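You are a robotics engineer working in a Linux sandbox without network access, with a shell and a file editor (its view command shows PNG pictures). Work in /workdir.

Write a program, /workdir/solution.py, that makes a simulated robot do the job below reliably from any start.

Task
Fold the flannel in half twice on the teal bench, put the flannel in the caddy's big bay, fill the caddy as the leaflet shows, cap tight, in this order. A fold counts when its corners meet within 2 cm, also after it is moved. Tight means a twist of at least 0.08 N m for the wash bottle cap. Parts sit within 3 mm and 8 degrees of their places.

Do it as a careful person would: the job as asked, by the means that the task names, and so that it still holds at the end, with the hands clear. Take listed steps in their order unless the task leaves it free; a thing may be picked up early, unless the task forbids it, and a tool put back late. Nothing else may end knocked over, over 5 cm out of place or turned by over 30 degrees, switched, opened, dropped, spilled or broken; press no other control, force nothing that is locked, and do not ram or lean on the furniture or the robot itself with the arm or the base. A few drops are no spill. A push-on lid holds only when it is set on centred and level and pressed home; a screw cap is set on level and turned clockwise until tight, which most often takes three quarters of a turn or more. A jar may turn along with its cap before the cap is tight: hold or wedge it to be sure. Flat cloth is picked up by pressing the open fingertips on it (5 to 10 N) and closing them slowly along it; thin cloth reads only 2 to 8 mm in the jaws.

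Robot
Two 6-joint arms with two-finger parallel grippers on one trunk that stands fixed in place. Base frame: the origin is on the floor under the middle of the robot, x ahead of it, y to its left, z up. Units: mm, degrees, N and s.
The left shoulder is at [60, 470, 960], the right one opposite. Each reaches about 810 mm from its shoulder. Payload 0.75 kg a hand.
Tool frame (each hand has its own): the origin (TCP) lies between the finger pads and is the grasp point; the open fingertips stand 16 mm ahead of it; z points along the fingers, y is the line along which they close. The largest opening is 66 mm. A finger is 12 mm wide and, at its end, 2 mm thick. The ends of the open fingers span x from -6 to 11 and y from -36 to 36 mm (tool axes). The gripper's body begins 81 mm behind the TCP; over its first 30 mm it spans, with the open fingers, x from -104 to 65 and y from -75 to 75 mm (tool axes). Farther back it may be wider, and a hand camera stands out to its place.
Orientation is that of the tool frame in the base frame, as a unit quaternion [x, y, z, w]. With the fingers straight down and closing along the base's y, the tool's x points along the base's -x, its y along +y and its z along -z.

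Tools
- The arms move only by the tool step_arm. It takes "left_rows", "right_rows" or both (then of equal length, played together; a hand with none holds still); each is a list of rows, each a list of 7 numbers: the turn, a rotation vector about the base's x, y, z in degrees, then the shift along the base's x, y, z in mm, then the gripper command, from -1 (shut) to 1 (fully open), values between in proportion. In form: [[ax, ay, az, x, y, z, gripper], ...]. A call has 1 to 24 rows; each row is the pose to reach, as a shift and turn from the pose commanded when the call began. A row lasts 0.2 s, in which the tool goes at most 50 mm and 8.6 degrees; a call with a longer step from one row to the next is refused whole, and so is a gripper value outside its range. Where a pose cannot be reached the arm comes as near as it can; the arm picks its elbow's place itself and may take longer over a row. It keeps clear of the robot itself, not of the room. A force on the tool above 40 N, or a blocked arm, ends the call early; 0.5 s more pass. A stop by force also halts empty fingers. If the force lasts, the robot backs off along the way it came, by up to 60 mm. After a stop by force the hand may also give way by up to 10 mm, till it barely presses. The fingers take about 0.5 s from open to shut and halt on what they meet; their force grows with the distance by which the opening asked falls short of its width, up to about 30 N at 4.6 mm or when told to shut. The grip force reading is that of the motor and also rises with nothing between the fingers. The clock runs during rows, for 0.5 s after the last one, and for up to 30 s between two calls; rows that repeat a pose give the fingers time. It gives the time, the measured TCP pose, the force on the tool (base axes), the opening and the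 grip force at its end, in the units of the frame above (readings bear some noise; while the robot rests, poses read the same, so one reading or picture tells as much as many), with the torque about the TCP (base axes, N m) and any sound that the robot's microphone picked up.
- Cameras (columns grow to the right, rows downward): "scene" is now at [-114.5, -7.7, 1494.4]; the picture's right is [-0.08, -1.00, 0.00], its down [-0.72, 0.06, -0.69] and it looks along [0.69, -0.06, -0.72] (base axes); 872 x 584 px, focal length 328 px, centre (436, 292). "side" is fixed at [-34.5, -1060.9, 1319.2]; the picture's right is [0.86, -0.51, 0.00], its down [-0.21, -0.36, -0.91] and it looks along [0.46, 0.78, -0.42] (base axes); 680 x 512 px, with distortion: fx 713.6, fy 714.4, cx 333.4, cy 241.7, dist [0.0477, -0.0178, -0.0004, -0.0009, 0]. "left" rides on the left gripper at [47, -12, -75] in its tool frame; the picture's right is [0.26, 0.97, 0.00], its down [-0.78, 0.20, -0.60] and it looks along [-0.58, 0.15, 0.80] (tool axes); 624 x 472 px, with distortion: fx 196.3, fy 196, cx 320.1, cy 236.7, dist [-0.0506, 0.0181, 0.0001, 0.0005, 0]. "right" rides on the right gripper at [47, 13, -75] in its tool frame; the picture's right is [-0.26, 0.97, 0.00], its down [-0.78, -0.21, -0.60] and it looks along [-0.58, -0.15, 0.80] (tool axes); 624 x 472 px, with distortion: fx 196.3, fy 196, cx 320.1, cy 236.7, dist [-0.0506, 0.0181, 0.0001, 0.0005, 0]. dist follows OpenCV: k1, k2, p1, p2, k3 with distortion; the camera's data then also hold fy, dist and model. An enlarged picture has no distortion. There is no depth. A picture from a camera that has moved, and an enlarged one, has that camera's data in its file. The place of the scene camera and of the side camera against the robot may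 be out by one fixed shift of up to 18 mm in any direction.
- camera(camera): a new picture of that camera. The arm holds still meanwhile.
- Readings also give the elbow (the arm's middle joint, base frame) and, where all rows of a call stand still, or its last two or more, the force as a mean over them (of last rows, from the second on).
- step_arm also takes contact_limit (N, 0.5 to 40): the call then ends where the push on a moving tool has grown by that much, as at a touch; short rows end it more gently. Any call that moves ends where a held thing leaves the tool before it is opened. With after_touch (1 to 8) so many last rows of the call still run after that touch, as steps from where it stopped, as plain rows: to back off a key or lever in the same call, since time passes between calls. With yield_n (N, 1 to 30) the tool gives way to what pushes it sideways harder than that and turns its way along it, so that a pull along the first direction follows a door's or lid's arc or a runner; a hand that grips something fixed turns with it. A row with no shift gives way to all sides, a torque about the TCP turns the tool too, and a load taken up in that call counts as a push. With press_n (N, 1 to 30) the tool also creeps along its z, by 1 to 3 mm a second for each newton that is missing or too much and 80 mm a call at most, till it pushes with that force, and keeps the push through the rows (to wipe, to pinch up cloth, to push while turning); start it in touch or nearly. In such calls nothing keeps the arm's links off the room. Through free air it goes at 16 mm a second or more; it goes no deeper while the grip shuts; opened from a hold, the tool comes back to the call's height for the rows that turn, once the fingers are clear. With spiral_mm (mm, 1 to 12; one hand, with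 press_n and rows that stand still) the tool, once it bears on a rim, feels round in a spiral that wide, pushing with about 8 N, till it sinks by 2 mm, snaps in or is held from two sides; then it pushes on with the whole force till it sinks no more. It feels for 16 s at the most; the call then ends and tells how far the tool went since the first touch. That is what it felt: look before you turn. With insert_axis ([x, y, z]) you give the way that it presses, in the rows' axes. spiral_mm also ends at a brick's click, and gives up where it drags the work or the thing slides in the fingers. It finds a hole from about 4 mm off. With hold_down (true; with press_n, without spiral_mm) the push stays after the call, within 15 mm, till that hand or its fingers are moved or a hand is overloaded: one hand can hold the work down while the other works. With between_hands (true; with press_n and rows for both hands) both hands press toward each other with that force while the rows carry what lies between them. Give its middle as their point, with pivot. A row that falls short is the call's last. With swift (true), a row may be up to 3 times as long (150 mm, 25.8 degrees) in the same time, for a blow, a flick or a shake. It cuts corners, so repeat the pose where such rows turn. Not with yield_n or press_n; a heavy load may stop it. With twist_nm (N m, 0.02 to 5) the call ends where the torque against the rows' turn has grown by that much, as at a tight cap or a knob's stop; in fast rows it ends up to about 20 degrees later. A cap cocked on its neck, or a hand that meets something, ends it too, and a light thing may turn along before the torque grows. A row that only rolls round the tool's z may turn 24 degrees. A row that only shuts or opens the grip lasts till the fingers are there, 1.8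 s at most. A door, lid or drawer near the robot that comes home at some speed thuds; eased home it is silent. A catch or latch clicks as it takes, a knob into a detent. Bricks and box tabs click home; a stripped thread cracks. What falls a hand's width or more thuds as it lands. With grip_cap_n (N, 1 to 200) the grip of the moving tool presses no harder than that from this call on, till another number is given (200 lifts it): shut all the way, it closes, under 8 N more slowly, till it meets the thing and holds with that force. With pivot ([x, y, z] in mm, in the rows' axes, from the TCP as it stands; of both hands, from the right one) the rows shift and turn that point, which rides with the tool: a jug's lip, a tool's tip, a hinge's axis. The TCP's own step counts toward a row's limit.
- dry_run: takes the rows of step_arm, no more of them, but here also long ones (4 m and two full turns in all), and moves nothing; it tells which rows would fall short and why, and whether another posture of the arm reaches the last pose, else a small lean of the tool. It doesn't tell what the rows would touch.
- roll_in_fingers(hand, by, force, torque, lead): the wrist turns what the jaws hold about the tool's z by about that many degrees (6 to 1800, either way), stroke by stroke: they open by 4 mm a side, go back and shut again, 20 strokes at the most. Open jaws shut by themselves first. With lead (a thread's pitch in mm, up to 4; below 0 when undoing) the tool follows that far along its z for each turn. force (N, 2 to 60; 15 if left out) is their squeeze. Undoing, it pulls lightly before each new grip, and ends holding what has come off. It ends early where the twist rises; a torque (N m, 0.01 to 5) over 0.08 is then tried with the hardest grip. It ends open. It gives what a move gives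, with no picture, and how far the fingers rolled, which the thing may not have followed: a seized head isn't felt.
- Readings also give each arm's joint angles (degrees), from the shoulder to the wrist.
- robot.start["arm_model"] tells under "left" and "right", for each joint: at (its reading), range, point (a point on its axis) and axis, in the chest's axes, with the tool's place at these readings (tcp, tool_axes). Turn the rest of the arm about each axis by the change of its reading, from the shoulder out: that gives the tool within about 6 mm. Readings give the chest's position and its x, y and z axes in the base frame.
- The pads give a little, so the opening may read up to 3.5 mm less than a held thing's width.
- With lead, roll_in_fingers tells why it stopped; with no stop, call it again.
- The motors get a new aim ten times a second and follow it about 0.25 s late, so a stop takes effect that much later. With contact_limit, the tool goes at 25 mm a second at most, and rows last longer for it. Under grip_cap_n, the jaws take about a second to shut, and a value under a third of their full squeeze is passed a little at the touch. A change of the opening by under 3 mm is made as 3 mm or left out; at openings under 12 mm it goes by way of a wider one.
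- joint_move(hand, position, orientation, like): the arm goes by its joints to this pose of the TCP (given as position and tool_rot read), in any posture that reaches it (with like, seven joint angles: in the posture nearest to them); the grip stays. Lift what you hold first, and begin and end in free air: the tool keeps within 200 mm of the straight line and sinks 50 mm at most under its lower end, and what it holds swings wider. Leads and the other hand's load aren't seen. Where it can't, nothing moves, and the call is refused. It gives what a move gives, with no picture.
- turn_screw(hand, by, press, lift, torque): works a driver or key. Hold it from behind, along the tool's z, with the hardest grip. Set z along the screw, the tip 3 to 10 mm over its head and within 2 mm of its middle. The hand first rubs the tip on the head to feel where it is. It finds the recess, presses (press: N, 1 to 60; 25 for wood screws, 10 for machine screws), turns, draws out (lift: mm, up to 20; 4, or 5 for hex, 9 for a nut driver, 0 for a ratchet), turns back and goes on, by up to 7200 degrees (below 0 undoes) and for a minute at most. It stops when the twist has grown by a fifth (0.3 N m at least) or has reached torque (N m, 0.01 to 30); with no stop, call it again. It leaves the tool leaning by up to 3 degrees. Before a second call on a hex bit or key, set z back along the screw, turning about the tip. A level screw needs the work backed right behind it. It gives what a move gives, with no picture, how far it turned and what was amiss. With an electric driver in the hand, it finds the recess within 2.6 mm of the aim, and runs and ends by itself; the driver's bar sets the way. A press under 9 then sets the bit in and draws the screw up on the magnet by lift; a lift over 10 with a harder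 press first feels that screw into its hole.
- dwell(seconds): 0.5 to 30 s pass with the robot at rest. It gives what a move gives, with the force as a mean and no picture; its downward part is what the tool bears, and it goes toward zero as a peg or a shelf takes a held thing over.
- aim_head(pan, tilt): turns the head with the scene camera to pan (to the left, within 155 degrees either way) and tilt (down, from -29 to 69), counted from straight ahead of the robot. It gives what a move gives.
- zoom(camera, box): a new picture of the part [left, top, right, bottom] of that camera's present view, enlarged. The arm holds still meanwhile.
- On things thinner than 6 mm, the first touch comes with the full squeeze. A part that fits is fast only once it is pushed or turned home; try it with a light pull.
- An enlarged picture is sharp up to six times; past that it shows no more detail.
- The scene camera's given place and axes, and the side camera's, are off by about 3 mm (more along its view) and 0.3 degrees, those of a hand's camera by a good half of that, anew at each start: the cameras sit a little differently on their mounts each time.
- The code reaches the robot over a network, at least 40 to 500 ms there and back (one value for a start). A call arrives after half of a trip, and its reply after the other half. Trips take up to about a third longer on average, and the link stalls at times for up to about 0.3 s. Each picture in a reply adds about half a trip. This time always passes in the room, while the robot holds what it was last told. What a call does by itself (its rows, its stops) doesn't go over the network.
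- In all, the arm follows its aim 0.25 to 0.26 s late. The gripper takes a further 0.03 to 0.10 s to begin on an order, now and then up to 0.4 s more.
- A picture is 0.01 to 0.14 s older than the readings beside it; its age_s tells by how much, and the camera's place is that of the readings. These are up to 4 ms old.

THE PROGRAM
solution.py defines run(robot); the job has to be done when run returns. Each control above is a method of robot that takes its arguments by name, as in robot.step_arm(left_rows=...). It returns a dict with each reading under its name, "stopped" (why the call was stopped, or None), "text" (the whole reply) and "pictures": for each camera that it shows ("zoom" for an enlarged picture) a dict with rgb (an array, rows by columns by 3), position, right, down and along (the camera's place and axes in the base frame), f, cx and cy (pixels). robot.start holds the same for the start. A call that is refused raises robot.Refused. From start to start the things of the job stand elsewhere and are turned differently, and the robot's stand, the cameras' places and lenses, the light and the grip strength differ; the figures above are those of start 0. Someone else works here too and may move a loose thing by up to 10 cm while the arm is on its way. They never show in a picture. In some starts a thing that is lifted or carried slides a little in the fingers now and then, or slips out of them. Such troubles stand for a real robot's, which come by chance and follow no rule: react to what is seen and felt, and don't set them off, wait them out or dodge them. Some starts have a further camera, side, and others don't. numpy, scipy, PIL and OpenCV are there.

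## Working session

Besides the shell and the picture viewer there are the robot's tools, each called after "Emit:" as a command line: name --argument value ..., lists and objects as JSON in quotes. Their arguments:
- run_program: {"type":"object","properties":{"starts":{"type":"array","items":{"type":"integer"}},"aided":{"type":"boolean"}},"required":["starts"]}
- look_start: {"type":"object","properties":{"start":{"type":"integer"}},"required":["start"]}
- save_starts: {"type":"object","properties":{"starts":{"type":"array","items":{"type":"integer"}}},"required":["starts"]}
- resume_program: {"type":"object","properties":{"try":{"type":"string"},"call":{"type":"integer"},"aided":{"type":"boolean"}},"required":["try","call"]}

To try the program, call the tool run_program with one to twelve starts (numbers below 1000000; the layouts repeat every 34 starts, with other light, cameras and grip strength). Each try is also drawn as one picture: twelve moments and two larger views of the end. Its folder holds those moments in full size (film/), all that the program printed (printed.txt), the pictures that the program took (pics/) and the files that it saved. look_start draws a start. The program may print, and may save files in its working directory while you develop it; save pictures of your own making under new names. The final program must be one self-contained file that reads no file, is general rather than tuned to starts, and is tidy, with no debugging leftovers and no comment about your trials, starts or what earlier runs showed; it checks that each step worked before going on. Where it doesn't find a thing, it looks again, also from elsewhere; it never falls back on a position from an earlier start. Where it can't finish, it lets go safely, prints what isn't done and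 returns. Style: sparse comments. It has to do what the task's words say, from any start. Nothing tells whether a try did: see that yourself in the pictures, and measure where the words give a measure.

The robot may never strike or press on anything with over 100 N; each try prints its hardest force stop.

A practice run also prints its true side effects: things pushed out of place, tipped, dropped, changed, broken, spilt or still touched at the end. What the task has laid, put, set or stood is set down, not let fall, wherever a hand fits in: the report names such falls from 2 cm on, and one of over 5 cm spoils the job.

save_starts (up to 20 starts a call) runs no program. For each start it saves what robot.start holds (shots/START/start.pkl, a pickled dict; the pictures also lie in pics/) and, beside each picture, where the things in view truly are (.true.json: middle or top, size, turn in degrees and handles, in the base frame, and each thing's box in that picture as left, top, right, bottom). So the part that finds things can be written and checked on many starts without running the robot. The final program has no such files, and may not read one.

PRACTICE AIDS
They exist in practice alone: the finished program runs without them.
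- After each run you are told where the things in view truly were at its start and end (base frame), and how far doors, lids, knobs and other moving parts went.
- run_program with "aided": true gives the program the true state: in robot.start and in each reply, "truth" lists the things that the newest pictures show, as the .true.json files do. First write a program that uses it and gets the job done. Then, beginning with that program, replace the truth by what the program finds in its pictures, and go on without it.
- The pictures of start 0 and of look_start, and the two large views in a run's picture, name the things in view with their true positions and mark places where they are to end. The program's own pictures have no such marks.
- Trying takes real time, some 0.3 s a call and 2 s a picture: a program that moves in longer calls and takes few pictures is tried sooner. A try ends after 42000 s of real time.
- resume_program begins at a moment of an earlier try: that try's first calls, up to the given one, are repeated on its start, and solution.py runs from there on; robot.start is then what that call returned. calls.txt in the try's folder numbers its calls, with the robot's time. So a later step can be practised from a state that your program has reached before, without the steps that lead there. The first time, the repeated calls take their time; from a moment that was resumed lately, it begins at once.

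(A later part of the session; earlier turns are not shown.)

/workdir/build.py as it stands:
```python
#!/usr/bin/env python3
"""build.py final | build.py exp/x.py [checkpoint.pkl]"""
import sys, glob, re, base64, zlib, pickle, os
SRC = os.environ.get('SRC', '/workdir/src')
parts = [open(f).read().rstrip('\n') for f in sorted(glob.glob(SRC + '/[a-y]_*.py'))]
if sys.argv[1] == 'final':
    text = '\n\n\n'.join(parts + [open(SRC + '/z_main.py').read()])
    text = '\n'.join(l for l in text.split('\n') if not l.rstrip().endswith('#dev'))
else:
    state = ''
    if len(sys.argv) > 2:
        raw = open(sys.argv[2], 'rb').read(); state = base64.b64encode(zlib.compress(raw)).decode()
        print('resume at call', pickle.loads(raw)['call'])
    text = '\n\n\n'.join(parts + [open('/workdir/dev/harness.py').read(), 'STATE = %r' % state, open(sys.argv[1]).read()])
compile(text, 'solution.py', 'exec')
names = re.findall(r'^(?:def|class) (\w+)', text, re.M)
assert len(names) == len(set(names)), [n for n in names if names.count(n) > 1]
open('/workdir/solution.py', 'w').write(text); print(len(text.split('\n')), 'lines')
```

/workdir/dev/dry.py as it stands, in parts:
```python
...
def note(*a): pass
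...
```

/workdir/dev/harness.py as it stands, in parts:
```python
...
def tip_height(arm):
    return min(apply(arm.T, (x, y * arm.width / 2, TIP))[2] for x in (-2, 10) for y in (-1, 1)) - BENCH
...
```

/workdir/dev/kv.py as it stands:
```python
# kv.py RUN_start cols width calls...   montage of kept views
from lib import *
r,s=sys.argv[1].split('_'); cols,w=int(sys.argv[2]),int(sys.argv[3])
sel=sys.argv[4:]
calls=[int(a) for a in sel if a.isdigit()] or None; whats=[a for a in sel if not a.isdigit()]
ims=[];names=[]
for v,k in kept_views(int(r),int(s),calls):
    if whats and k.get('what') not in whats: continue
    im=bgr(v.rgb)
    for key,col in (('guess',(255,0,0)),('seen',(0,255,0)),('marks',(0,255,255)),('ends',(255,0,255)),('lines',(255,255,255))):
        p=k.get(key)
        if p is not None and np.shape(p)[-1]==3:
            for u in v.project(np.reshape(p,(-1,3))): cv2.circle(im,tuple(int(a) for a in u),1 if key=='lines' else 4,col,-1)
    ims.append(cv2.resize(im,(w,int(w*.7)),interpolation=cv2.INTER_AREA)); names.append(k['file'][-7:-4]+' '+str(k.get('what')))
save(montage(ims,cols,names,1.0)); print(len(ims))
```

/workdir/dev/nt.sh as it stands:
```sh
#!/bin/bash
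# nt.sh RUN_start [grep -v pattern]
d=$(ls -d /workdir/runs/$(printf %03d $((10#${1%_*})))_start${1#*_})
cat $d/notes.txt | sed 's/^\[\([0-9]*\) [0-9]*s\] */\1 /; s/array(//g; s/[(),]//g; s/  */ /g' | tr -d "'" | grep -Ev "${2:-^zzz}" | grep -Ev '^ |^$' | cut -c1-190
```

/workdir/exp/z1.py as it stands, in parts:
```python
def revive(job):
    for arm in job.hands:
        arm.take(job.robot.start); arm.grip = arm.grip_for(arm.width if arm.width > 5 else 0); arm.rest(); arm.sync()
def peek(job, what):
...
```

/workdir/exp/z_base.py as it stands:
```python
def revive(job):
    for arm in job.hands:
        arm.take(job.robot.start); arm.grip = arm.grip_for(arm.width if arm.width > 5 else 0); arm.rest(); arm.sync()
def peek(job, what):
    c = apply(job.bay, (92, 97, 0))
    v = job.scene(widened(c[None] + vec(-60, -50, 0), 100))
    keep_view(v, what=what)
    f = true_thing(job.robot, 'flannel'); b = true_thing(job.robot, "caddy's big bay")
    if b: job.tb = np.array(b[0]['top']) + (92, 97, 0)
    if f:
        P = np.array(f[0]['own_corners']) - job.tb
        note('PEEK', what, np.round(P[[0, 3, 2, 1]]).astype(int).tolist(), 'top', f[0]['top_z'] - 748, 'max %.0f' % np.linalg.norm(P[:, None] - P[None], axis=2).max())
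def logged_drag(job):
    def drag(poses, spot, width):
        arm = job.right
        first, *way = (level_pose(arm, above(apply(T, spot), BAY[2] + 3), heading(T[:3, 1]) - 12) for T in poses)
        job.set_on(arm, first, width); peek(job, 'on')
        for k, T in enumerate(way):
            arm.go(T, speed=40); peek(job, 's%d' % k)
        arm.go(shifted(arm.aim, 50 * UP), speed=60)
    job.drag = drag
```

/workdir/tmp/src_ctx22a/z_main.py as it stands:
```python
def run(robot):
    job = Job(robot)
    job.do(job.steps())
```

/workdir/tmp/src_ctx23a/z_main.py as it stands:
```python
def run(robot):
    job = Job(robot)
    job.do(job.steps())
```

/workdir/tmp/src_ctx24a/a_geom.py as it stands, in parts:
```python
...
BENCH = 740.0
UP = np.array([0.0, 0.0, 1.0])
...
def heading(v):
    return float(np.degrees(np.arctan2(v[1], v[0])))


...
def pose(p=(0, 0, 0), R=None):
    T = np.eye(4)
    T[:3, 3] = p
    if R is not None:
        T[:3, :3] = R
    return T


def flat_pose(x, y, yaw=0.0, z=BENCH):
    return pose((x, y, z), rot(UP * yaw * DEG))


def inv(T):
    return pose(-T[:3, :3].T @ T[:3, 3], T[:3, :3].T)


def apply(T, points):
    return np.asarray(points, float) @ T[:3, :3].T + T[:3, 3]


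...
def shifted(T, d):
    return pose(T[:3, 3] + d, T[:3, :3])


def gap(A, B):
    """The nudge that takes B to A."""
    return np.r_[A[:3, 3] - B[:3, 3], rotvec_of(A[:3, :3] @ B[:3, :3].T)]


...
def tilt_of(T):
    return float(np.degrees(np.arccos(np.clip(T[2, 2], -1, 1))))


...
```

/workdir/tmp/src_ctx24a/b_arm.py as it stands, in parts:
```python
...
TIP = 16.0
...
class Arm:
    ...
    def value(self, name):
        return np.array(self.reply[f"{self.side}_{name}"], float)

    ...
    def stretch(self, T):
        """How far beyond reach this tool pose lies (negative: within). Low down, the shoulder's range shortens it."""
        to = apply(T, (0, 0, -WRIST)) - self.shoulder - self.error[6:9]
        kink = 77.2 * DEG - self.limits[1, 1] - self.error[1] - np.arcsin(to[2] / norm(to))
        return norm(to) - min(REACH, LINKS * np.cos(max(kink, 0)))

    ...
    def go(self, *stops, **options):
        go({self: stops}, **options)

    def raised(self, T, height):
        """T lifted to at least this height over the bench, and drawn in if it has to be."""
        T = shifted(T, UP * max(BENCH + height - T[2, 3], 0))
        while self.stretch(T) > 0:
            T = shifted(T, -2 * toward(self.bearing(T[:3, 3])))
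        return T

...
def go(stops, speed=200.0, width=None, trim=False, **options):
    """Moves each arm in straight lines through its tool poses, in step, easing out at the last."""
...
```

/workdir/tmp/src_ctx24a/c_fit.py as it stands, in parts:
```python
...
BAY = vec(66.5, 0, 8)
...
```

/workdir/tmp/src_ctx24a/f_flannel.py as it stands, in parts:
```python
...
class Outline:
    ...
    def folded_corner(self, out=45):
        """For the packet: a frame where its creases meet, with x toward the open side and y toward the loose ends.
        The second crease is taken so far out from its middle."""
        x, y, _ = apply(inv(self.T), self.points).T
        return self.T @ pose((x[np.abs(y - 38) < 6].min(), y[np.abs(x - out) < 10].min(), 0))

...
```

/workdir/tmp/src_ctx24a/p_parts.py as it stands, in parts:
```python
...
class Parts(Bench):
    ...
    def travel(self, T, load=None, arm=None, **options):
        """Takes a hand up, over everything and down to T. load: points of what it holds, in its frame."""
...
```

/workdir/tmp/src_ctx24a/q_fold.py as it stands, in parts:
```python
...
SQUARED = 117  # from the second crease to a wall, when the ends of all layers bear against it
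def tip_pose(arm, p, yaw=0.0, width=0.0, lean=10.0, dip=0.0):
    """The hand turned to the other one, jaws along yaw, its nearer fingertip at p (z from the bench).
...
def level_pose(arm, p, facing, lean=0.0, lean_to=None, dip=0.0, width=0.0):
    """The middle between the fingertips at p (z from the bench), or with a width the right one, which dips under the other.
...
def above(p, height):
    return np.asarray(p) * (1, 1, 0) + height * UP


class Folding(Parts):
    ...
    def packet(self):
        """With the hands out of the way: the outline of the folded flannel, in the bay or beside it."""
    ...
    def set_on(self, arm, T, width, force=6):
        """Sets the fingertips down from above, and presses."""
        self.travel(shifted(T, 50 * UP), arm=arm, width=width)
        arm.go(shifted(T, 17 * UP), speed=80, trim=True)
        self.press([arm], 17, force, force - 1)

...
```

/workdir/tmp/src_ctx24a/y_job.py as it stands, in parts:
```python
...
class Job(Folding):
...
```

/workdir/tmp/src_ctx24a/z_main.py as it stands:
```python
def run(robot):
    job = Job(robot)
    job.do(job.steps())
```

Emit:
resume_program --try "189_start1035" --call 271 --aided true

```text
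start 1035: the program ran to its end; ended at 667 s after 25 calls; force stops 0; side effects: none; picture: runs/191_start1035/film.png
truly, at the start (base frame, mm): flannel middle [414.0, 344.0, 741.0], its own corners [[254.0, 497.0, 741.0], [261.0, 195.0, 741.0], [565.0, 197.0, 741.0], [557.0, 499.0, 743.0]], 100% lying open; teal bench top [570.0, 130.0, 740.0], turned -90.0 degrees; caddy's big bay top [501.0, -20.0, 748.0], turned -90.0 degrees; velvet record brush middle [275.0, -199.0, 758.0], turned -90.0 degrees; record wash bottle middle [458.0, -365.0, 780.0], turned -154.0 degrees; record weight middle [426.0, -211.0, 758.0], turned -7.0 degrees; spindle adapter middle [407.0, -293.0, 749.0], turned -106.0 degrees; spindle adapter middle [500.0, -294.0, 749.0], turned 142.0 degrees; stylus brush middle [687.0, -267.0, 760.0], turned -93.0 degrees; wash bottle cap middle [323.0, -340.0, 749.0], turned 97.0 degrees; record care caddy middle [435.0, -20.0, 761.0], turned -90.0 degrees; brush stand middle [545.0, -185.0, 749.0], turned 180.0 degrees
truly, at the end (base frame, mm): flannel middle [523.0, 19.0, 756.0], its own corners [[593.0, 69.0, 749.0], [589.0, 88.0, 768.0], [587.0, 76.0, 749.0], [578.0, 74.0, 749.0]], 24% lying open; teal bench top [570.0, 130.0, 740.0], turned -90.0 degrees; caddy's big bay top [502.0, -20.0, 748.0], turned -90.0 degrees; velvet record brush middle [275.0, -199.0, 758.0], turned -90.0 degrees; record wash bottle middle [458.0, -365.0, 780.0], turned -154.0 degrees; record weight middle [426.0, -211.0, 758.0], turned -7.0 degrees; spindle adapter middle [407.0, -293.0, 749.0], turned -106.0 degrees; spindle adapter middle [500.0, -294.0, 749.0], turned 142.0 degrees; stylus brush middle [687.0, -267.0, 760.0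], turned -93.0 degrees; wash bottle cap middle [323.0, -340.0, 749.0], turned 97.0 degrees
```

```bash
cd /workdir/dev; ./nt.sh 191_1035 'settle|follow|TRUE'
```

```text
34 packet [[-51.0 95.0] [-48.0 -33.0] [106.0 -37.0] [99.0 105.0]] [159.96 147.93] 1.60 45.00
35 PEEK start [[-1 -13 1] [-14 -3 2] [-5 -1 1] [-3 7 17]] top 28.00 max 26
38 press [right 10.1 push 6.0 f 4.4 [-10. -8.1]]
39 press [right 9.8 push 7.6 f 4.6 [3.4 1.3]]
40 press [right 10.0 push 9.0 f 5.7 [-8.9 -7.3]]
41 PEEK on [[-1 -13 1] [-14 -3 2] [-5 -1 1] [-3 9 17]] top 27.00 max 27
43 PEEK s0 [[-1 -30 1] [-17 -13 1] [-8 -2 1] [-4 -10 6]] top 26.00 max 29
45 PEEK s1 [[-1 -37 1] [-17 -20 1] [-8 -9 1] [-4 -17 6]] top 26.00 max 29
47 PEEK s2 [[-1 -26 1] [-16 -5 1] [-7 -1 1] [-3 -2 15]] top 25.00 max 28
49 PEEK s3 [[-1 -12 1] [-16 -3 1] [-7 -1 1] [-3 -1 16]] top 29.00 max 20
51 PEEK s4 [[-1 -8 1] [-16 -3 1] [-7 -1 1] [-5 13 17]] top 34.00 max 27
55 packet [[-51.0 97.0] [-41.0 -30.0] [97.0 -32.0] [106.0 107.0]] [169.13 145.23] 0.92 45.00
56 PEEK end [[-1 -8 1] [-16 -3 1] [-7 -1 1] [-5 11 20]] top 30.00 max 27
56 END wall 78.67 cpu 1.66
```

```bash
cd /workdir; cat >> exp/z_base.py <<'E'
def guarded(job, outline, row, before, after, at=(-18, -26), high=10, log=True):
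    left, right = job.hands
    corner = job.bay @ pose((92, 97, 0))
    start = outline.folded_corner()
    free = apply(inv(start), outline.points)[:, 1].max() + 14
    hold = lambda T: level_pose(right, above(apply(T, (78, row, 0)), BAY[2] + 3), heading(T[:3, 1]) - 12)
    def way(stops, tag):
        Ts = [hold(corner @ flat_pose(-x, -(y if y > 50 else free + y), turn, 0)) for x, y, turn in stops]
        if not log: return right.go(*Ts, speed=40)
        for k, T in enumerate(Ts):
            right.go(T, speed=40); peek(job, '%s%d' % (tag, k))
            note('   lag', gap(T, right.T)[:3], right.value('wrist_force'))
    job.set_on(right, hold(start), 66)
    way(before, 'b')
    if at:
        G = tip_pose(left, above(apply(corner, (*at, 0)), BAY[2] + high), lean=30)
        note('guard', left.stretch(G), 180 - tilt_of(G))
        job.travel(shifted(G, 40 * UP), arm=left, width=0)
        left.go(shifted(G, 10 * UP), speed=60, trim=True)
        left.go(G, speed=30, trim=True)
        note('guard tip', tip_height(left) - BAY[2], apply(inv(corner) @ left.T, (4, 0, TIP)))
        if log: peek(job, 'guard')
    way(after, 's')
    job.let_be2()
def let_be2(job):
    for arm in job.hands:
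        if arm.aim[2, 3] < BENCH + 60: arm.go(arm.raised(arm.aim, 80), speed=60)
Job.let_be2 = let_be2
E
cat > /tmp/x.py <<'F'
def experiment(job):
    revive(job)
    outline = job.packet(); peek(job, 'start')
    guarded(job, outline, 42, ((172, 0, 0), (132, 0, -2), (146, 0, -1), (146, -32, 1)), ((146, 111, 2), (146, 132, 0), (128, 132, -2), (137, SQUARED, 1)))
    job.packet(); peek(job, 'end')
F
cat exp/z_base.py /tmp/x.py > exp/z1.py; ./build.py exp/z1.py runs/185_start1035/ck_cal.pkl
```

```text
resume at call 31
2336 lines
```

Emit:
resume_program --try "184_start1035" --call 230 --aided true

```text
start 1035: the program ran to its end; ended at 626 s after 35 calls; force stops 0; side effects: none; picture: runs/192_start1035/film.png
truly, at the start (base frame, mm): flannel middle [414.0, 344.0, 741.0], its own corners [[254.0, 497.0, 741.0], [261.0, 195.0, 741.0], [565.0, 197.0, 741.0], [557.0, 499.0, 743.0]], 100% lying open; teal bench top [570.0, 130.0, 740.0], turned -90.0 degrees; caddy's big bay top [501.0, -20.0, 748.0], turned -90.0 degrees; velvet record brush middle [275.0, -199.0, 758.0], turned -90.0 degrees; record wash bottle middle [458.0, -365.0, 780.0], turned -154.0 degrees; record weight middle [426.0, -211.0, 758.0], turned -7.0 degrees; spindle adapter middle [407.0, -293.0, 749.0], turned -106.0 degrees; spindle adapter middle [500.0, -294.0, 749.0], turned 142.0 degrees; stylus brush middle [687.0, -267.0, 760.0], turned -93.0 degrees; wash bottle cap middle [323.0, -340.0, 749.0], turned 97.0 degrees; record care caddy middle [435.0, -20.0, 761.0], turned -90.0 degrees; brush stand middle [545.0, -185.0, 749.0], turned 180.0 degrees
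truly, at the end (base frame, mm): flannel middle [520.0, 16.0, 756.0], its own corners [[593.0, 69.0, 749.0], [585.0, 76.0, 763.0], [585.0, 76.0, 749.0], [576.0, 74.0, 751.0]], 25% lying open; teal bench top [570.0, 130.0, 740.0], turned -90.0 degrees; caddy's big bay top [502.0, -20.0, 748.0], turned -90.0 degrees; velvet record brush middle [275.0, -199.0, 758.0], turned -90.0 degrees; record wash bottle middle [458.0, -365.0, 780.0], turned -154.0 degrees; record weight middle [426.0, -211.0, 758.0], turned -7.0 degrees; spindle adapter middle [407.0, -293.0, 749.0], turned -106.0 degrees; spindle adapter middle [500.0, -294.0, 749.0], turned 142.0 degrees; stylus brush middle [687.0, -267.0, 760.0], turned -93.0 degrees; wash bottle cap middle [323.0, -340.0, 749.0], turned 97.0 degrees
```

```bash
cd /workdir/dev; ./nt.sh 192_1035 'settle|follow|TRUE'; python3 kv.py 192_1035 4 480 b3 guard s0 end
```

```text
34 packet [[-50.0 82.0] [-84.0 -61.0] [68.0 -102.0] [85.0 45.0]] [165.4 154.61] -12.60 45.00
35 PEEK start [[0 -84 2] [-14 -60 1] [-3 -52 1] [-2 -64 4]] top 34.00 max 32
38 press [right 10.9 push 6.0 f 5.1 [-9.5 -8.1]]
40 PEEK b0 [[-13 -54 1] [-33 -33 1] [-24 -23 1] [-21 -34 4]] top 29.00 max 33
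40 lag [-5.16 4.8 0.29] [4.5 3. 2.5]
42 PEEK b1 [[0 -47 1] [-11 -26 1] [-2 -15 1] [0 -25 3]] top 29.00 max 32
42 lag [ 2.97 -3.03 0.2 ] [-4.5 -1.1 3.5]
44 PEEK b2 [[0 -49 1] [-14 -31 1] [-5 -20 1] [-2 -31 3]] top 29.00 max 29
44 lag [-2.16 3.1 -0.1 ] [12.4 8.3 -1.9]
46 PEEK b3 [[0 -19 1] [-19 -3 2] [-9 -1 1] [-7 2 18]] top 28.00 max 28
46 lag [-5.66 6.91 0.58] [-8.7 -9.3 6.4]
46 guard -8.85 35.20
49 guard tip 22.45 [-12.12 -27.97 33.96]
50 PEEK guard [[-1 -18 1] [-20 -3 2] [-10 -1 1] [-8 3 18]] top 28.00 max 28
52 PEEK s0 [[-1 -11 1] [-19 -3 2] [-9 -1 1] [-12 12 13]] top 28.00 max 28
52 lag [-10.45 13.58 1.74] [ 4.9 -1.3 9.8]
54 PEEK s1 [[-1 -21 1] [-20 -6 4] [-10 -1 1] [-9 -3 14]] top 29.00 max 24
54 lag [-3.55 5.32 0.94] [ 3.3 1.7 -2. ]
56 PEEK s2 [[-1 -17 1] [-19 -3 3] [-9 -1 1] [-8 -1 15]] top 29.00 max 23
56 lag [11.84 -5.23 1.74] [-10.7 -6.5 10.1]
58 PEEK s3 [[-1 -12 1] [-18 -3 3] [-9 -1 1] [-8 -1 15]] top 32.00 max 19
58 lag [-1.98 6.35 1.5 ] [-6.9 -7.6 7.8]
65 packet [[-60.0 96.0] [-47.0 -31.0] [105.0 -30.0] [106.0 97.0]] [171.71 139.01] 1.40 45.00
66 PEEK end [[-1 -8 1] [-18 -3 3] [-9 -1 1] [-9 -1 15]] top 32.00 max 18
66 END wall 171.81 cpu 1.98
4
```

View /workdir/tmp/a.png

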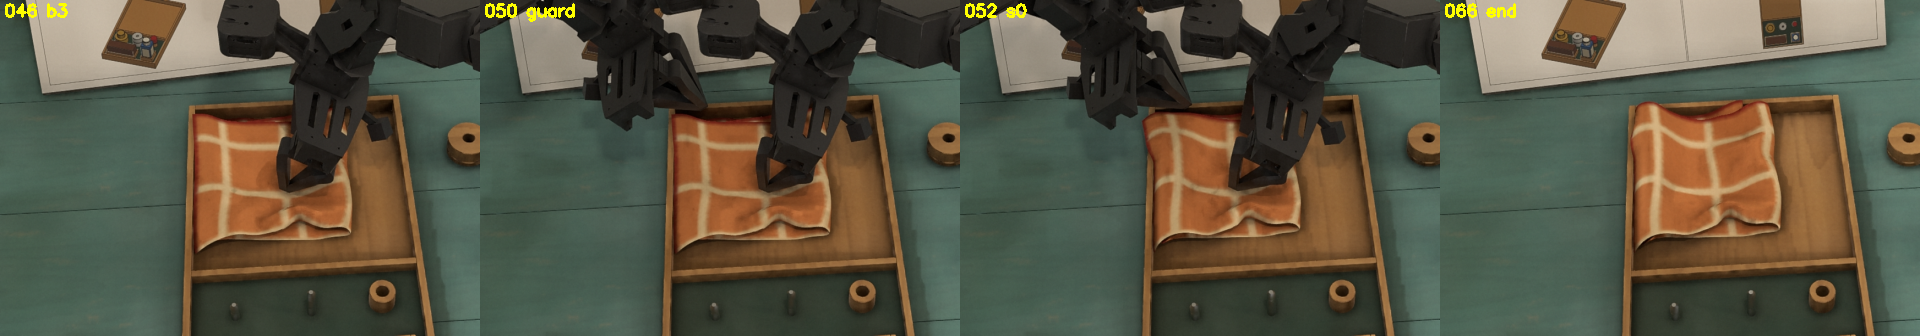

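```bash
cd /workdir && ls && ls src && wc -l src/*.py
```

```text
build.py
dev
exp
mont.py
pics
runs
shots
show.py
solution.py
src
start0
tmp
tools_m.py
a_geom.py
b_arm.py
c_fit.py
d_shapes.py
e_room.py
f_flannel.py
m_bench.py
p_parts.py
q_fold.py
y_job.py
z_main.py
   242 src/a_geom.py
   333 src/b_arm.py
   224 src/c_fit.py
   204 src/d_shapes.py
    82 src/e_room.py
    79 src/f_flannel.py
   111 src/m_bench.py
   440 src/p_parts.py
   415 src/q_fold.py
    31 src/y_job.py
     3 src/z_main.py
  2164 total
```

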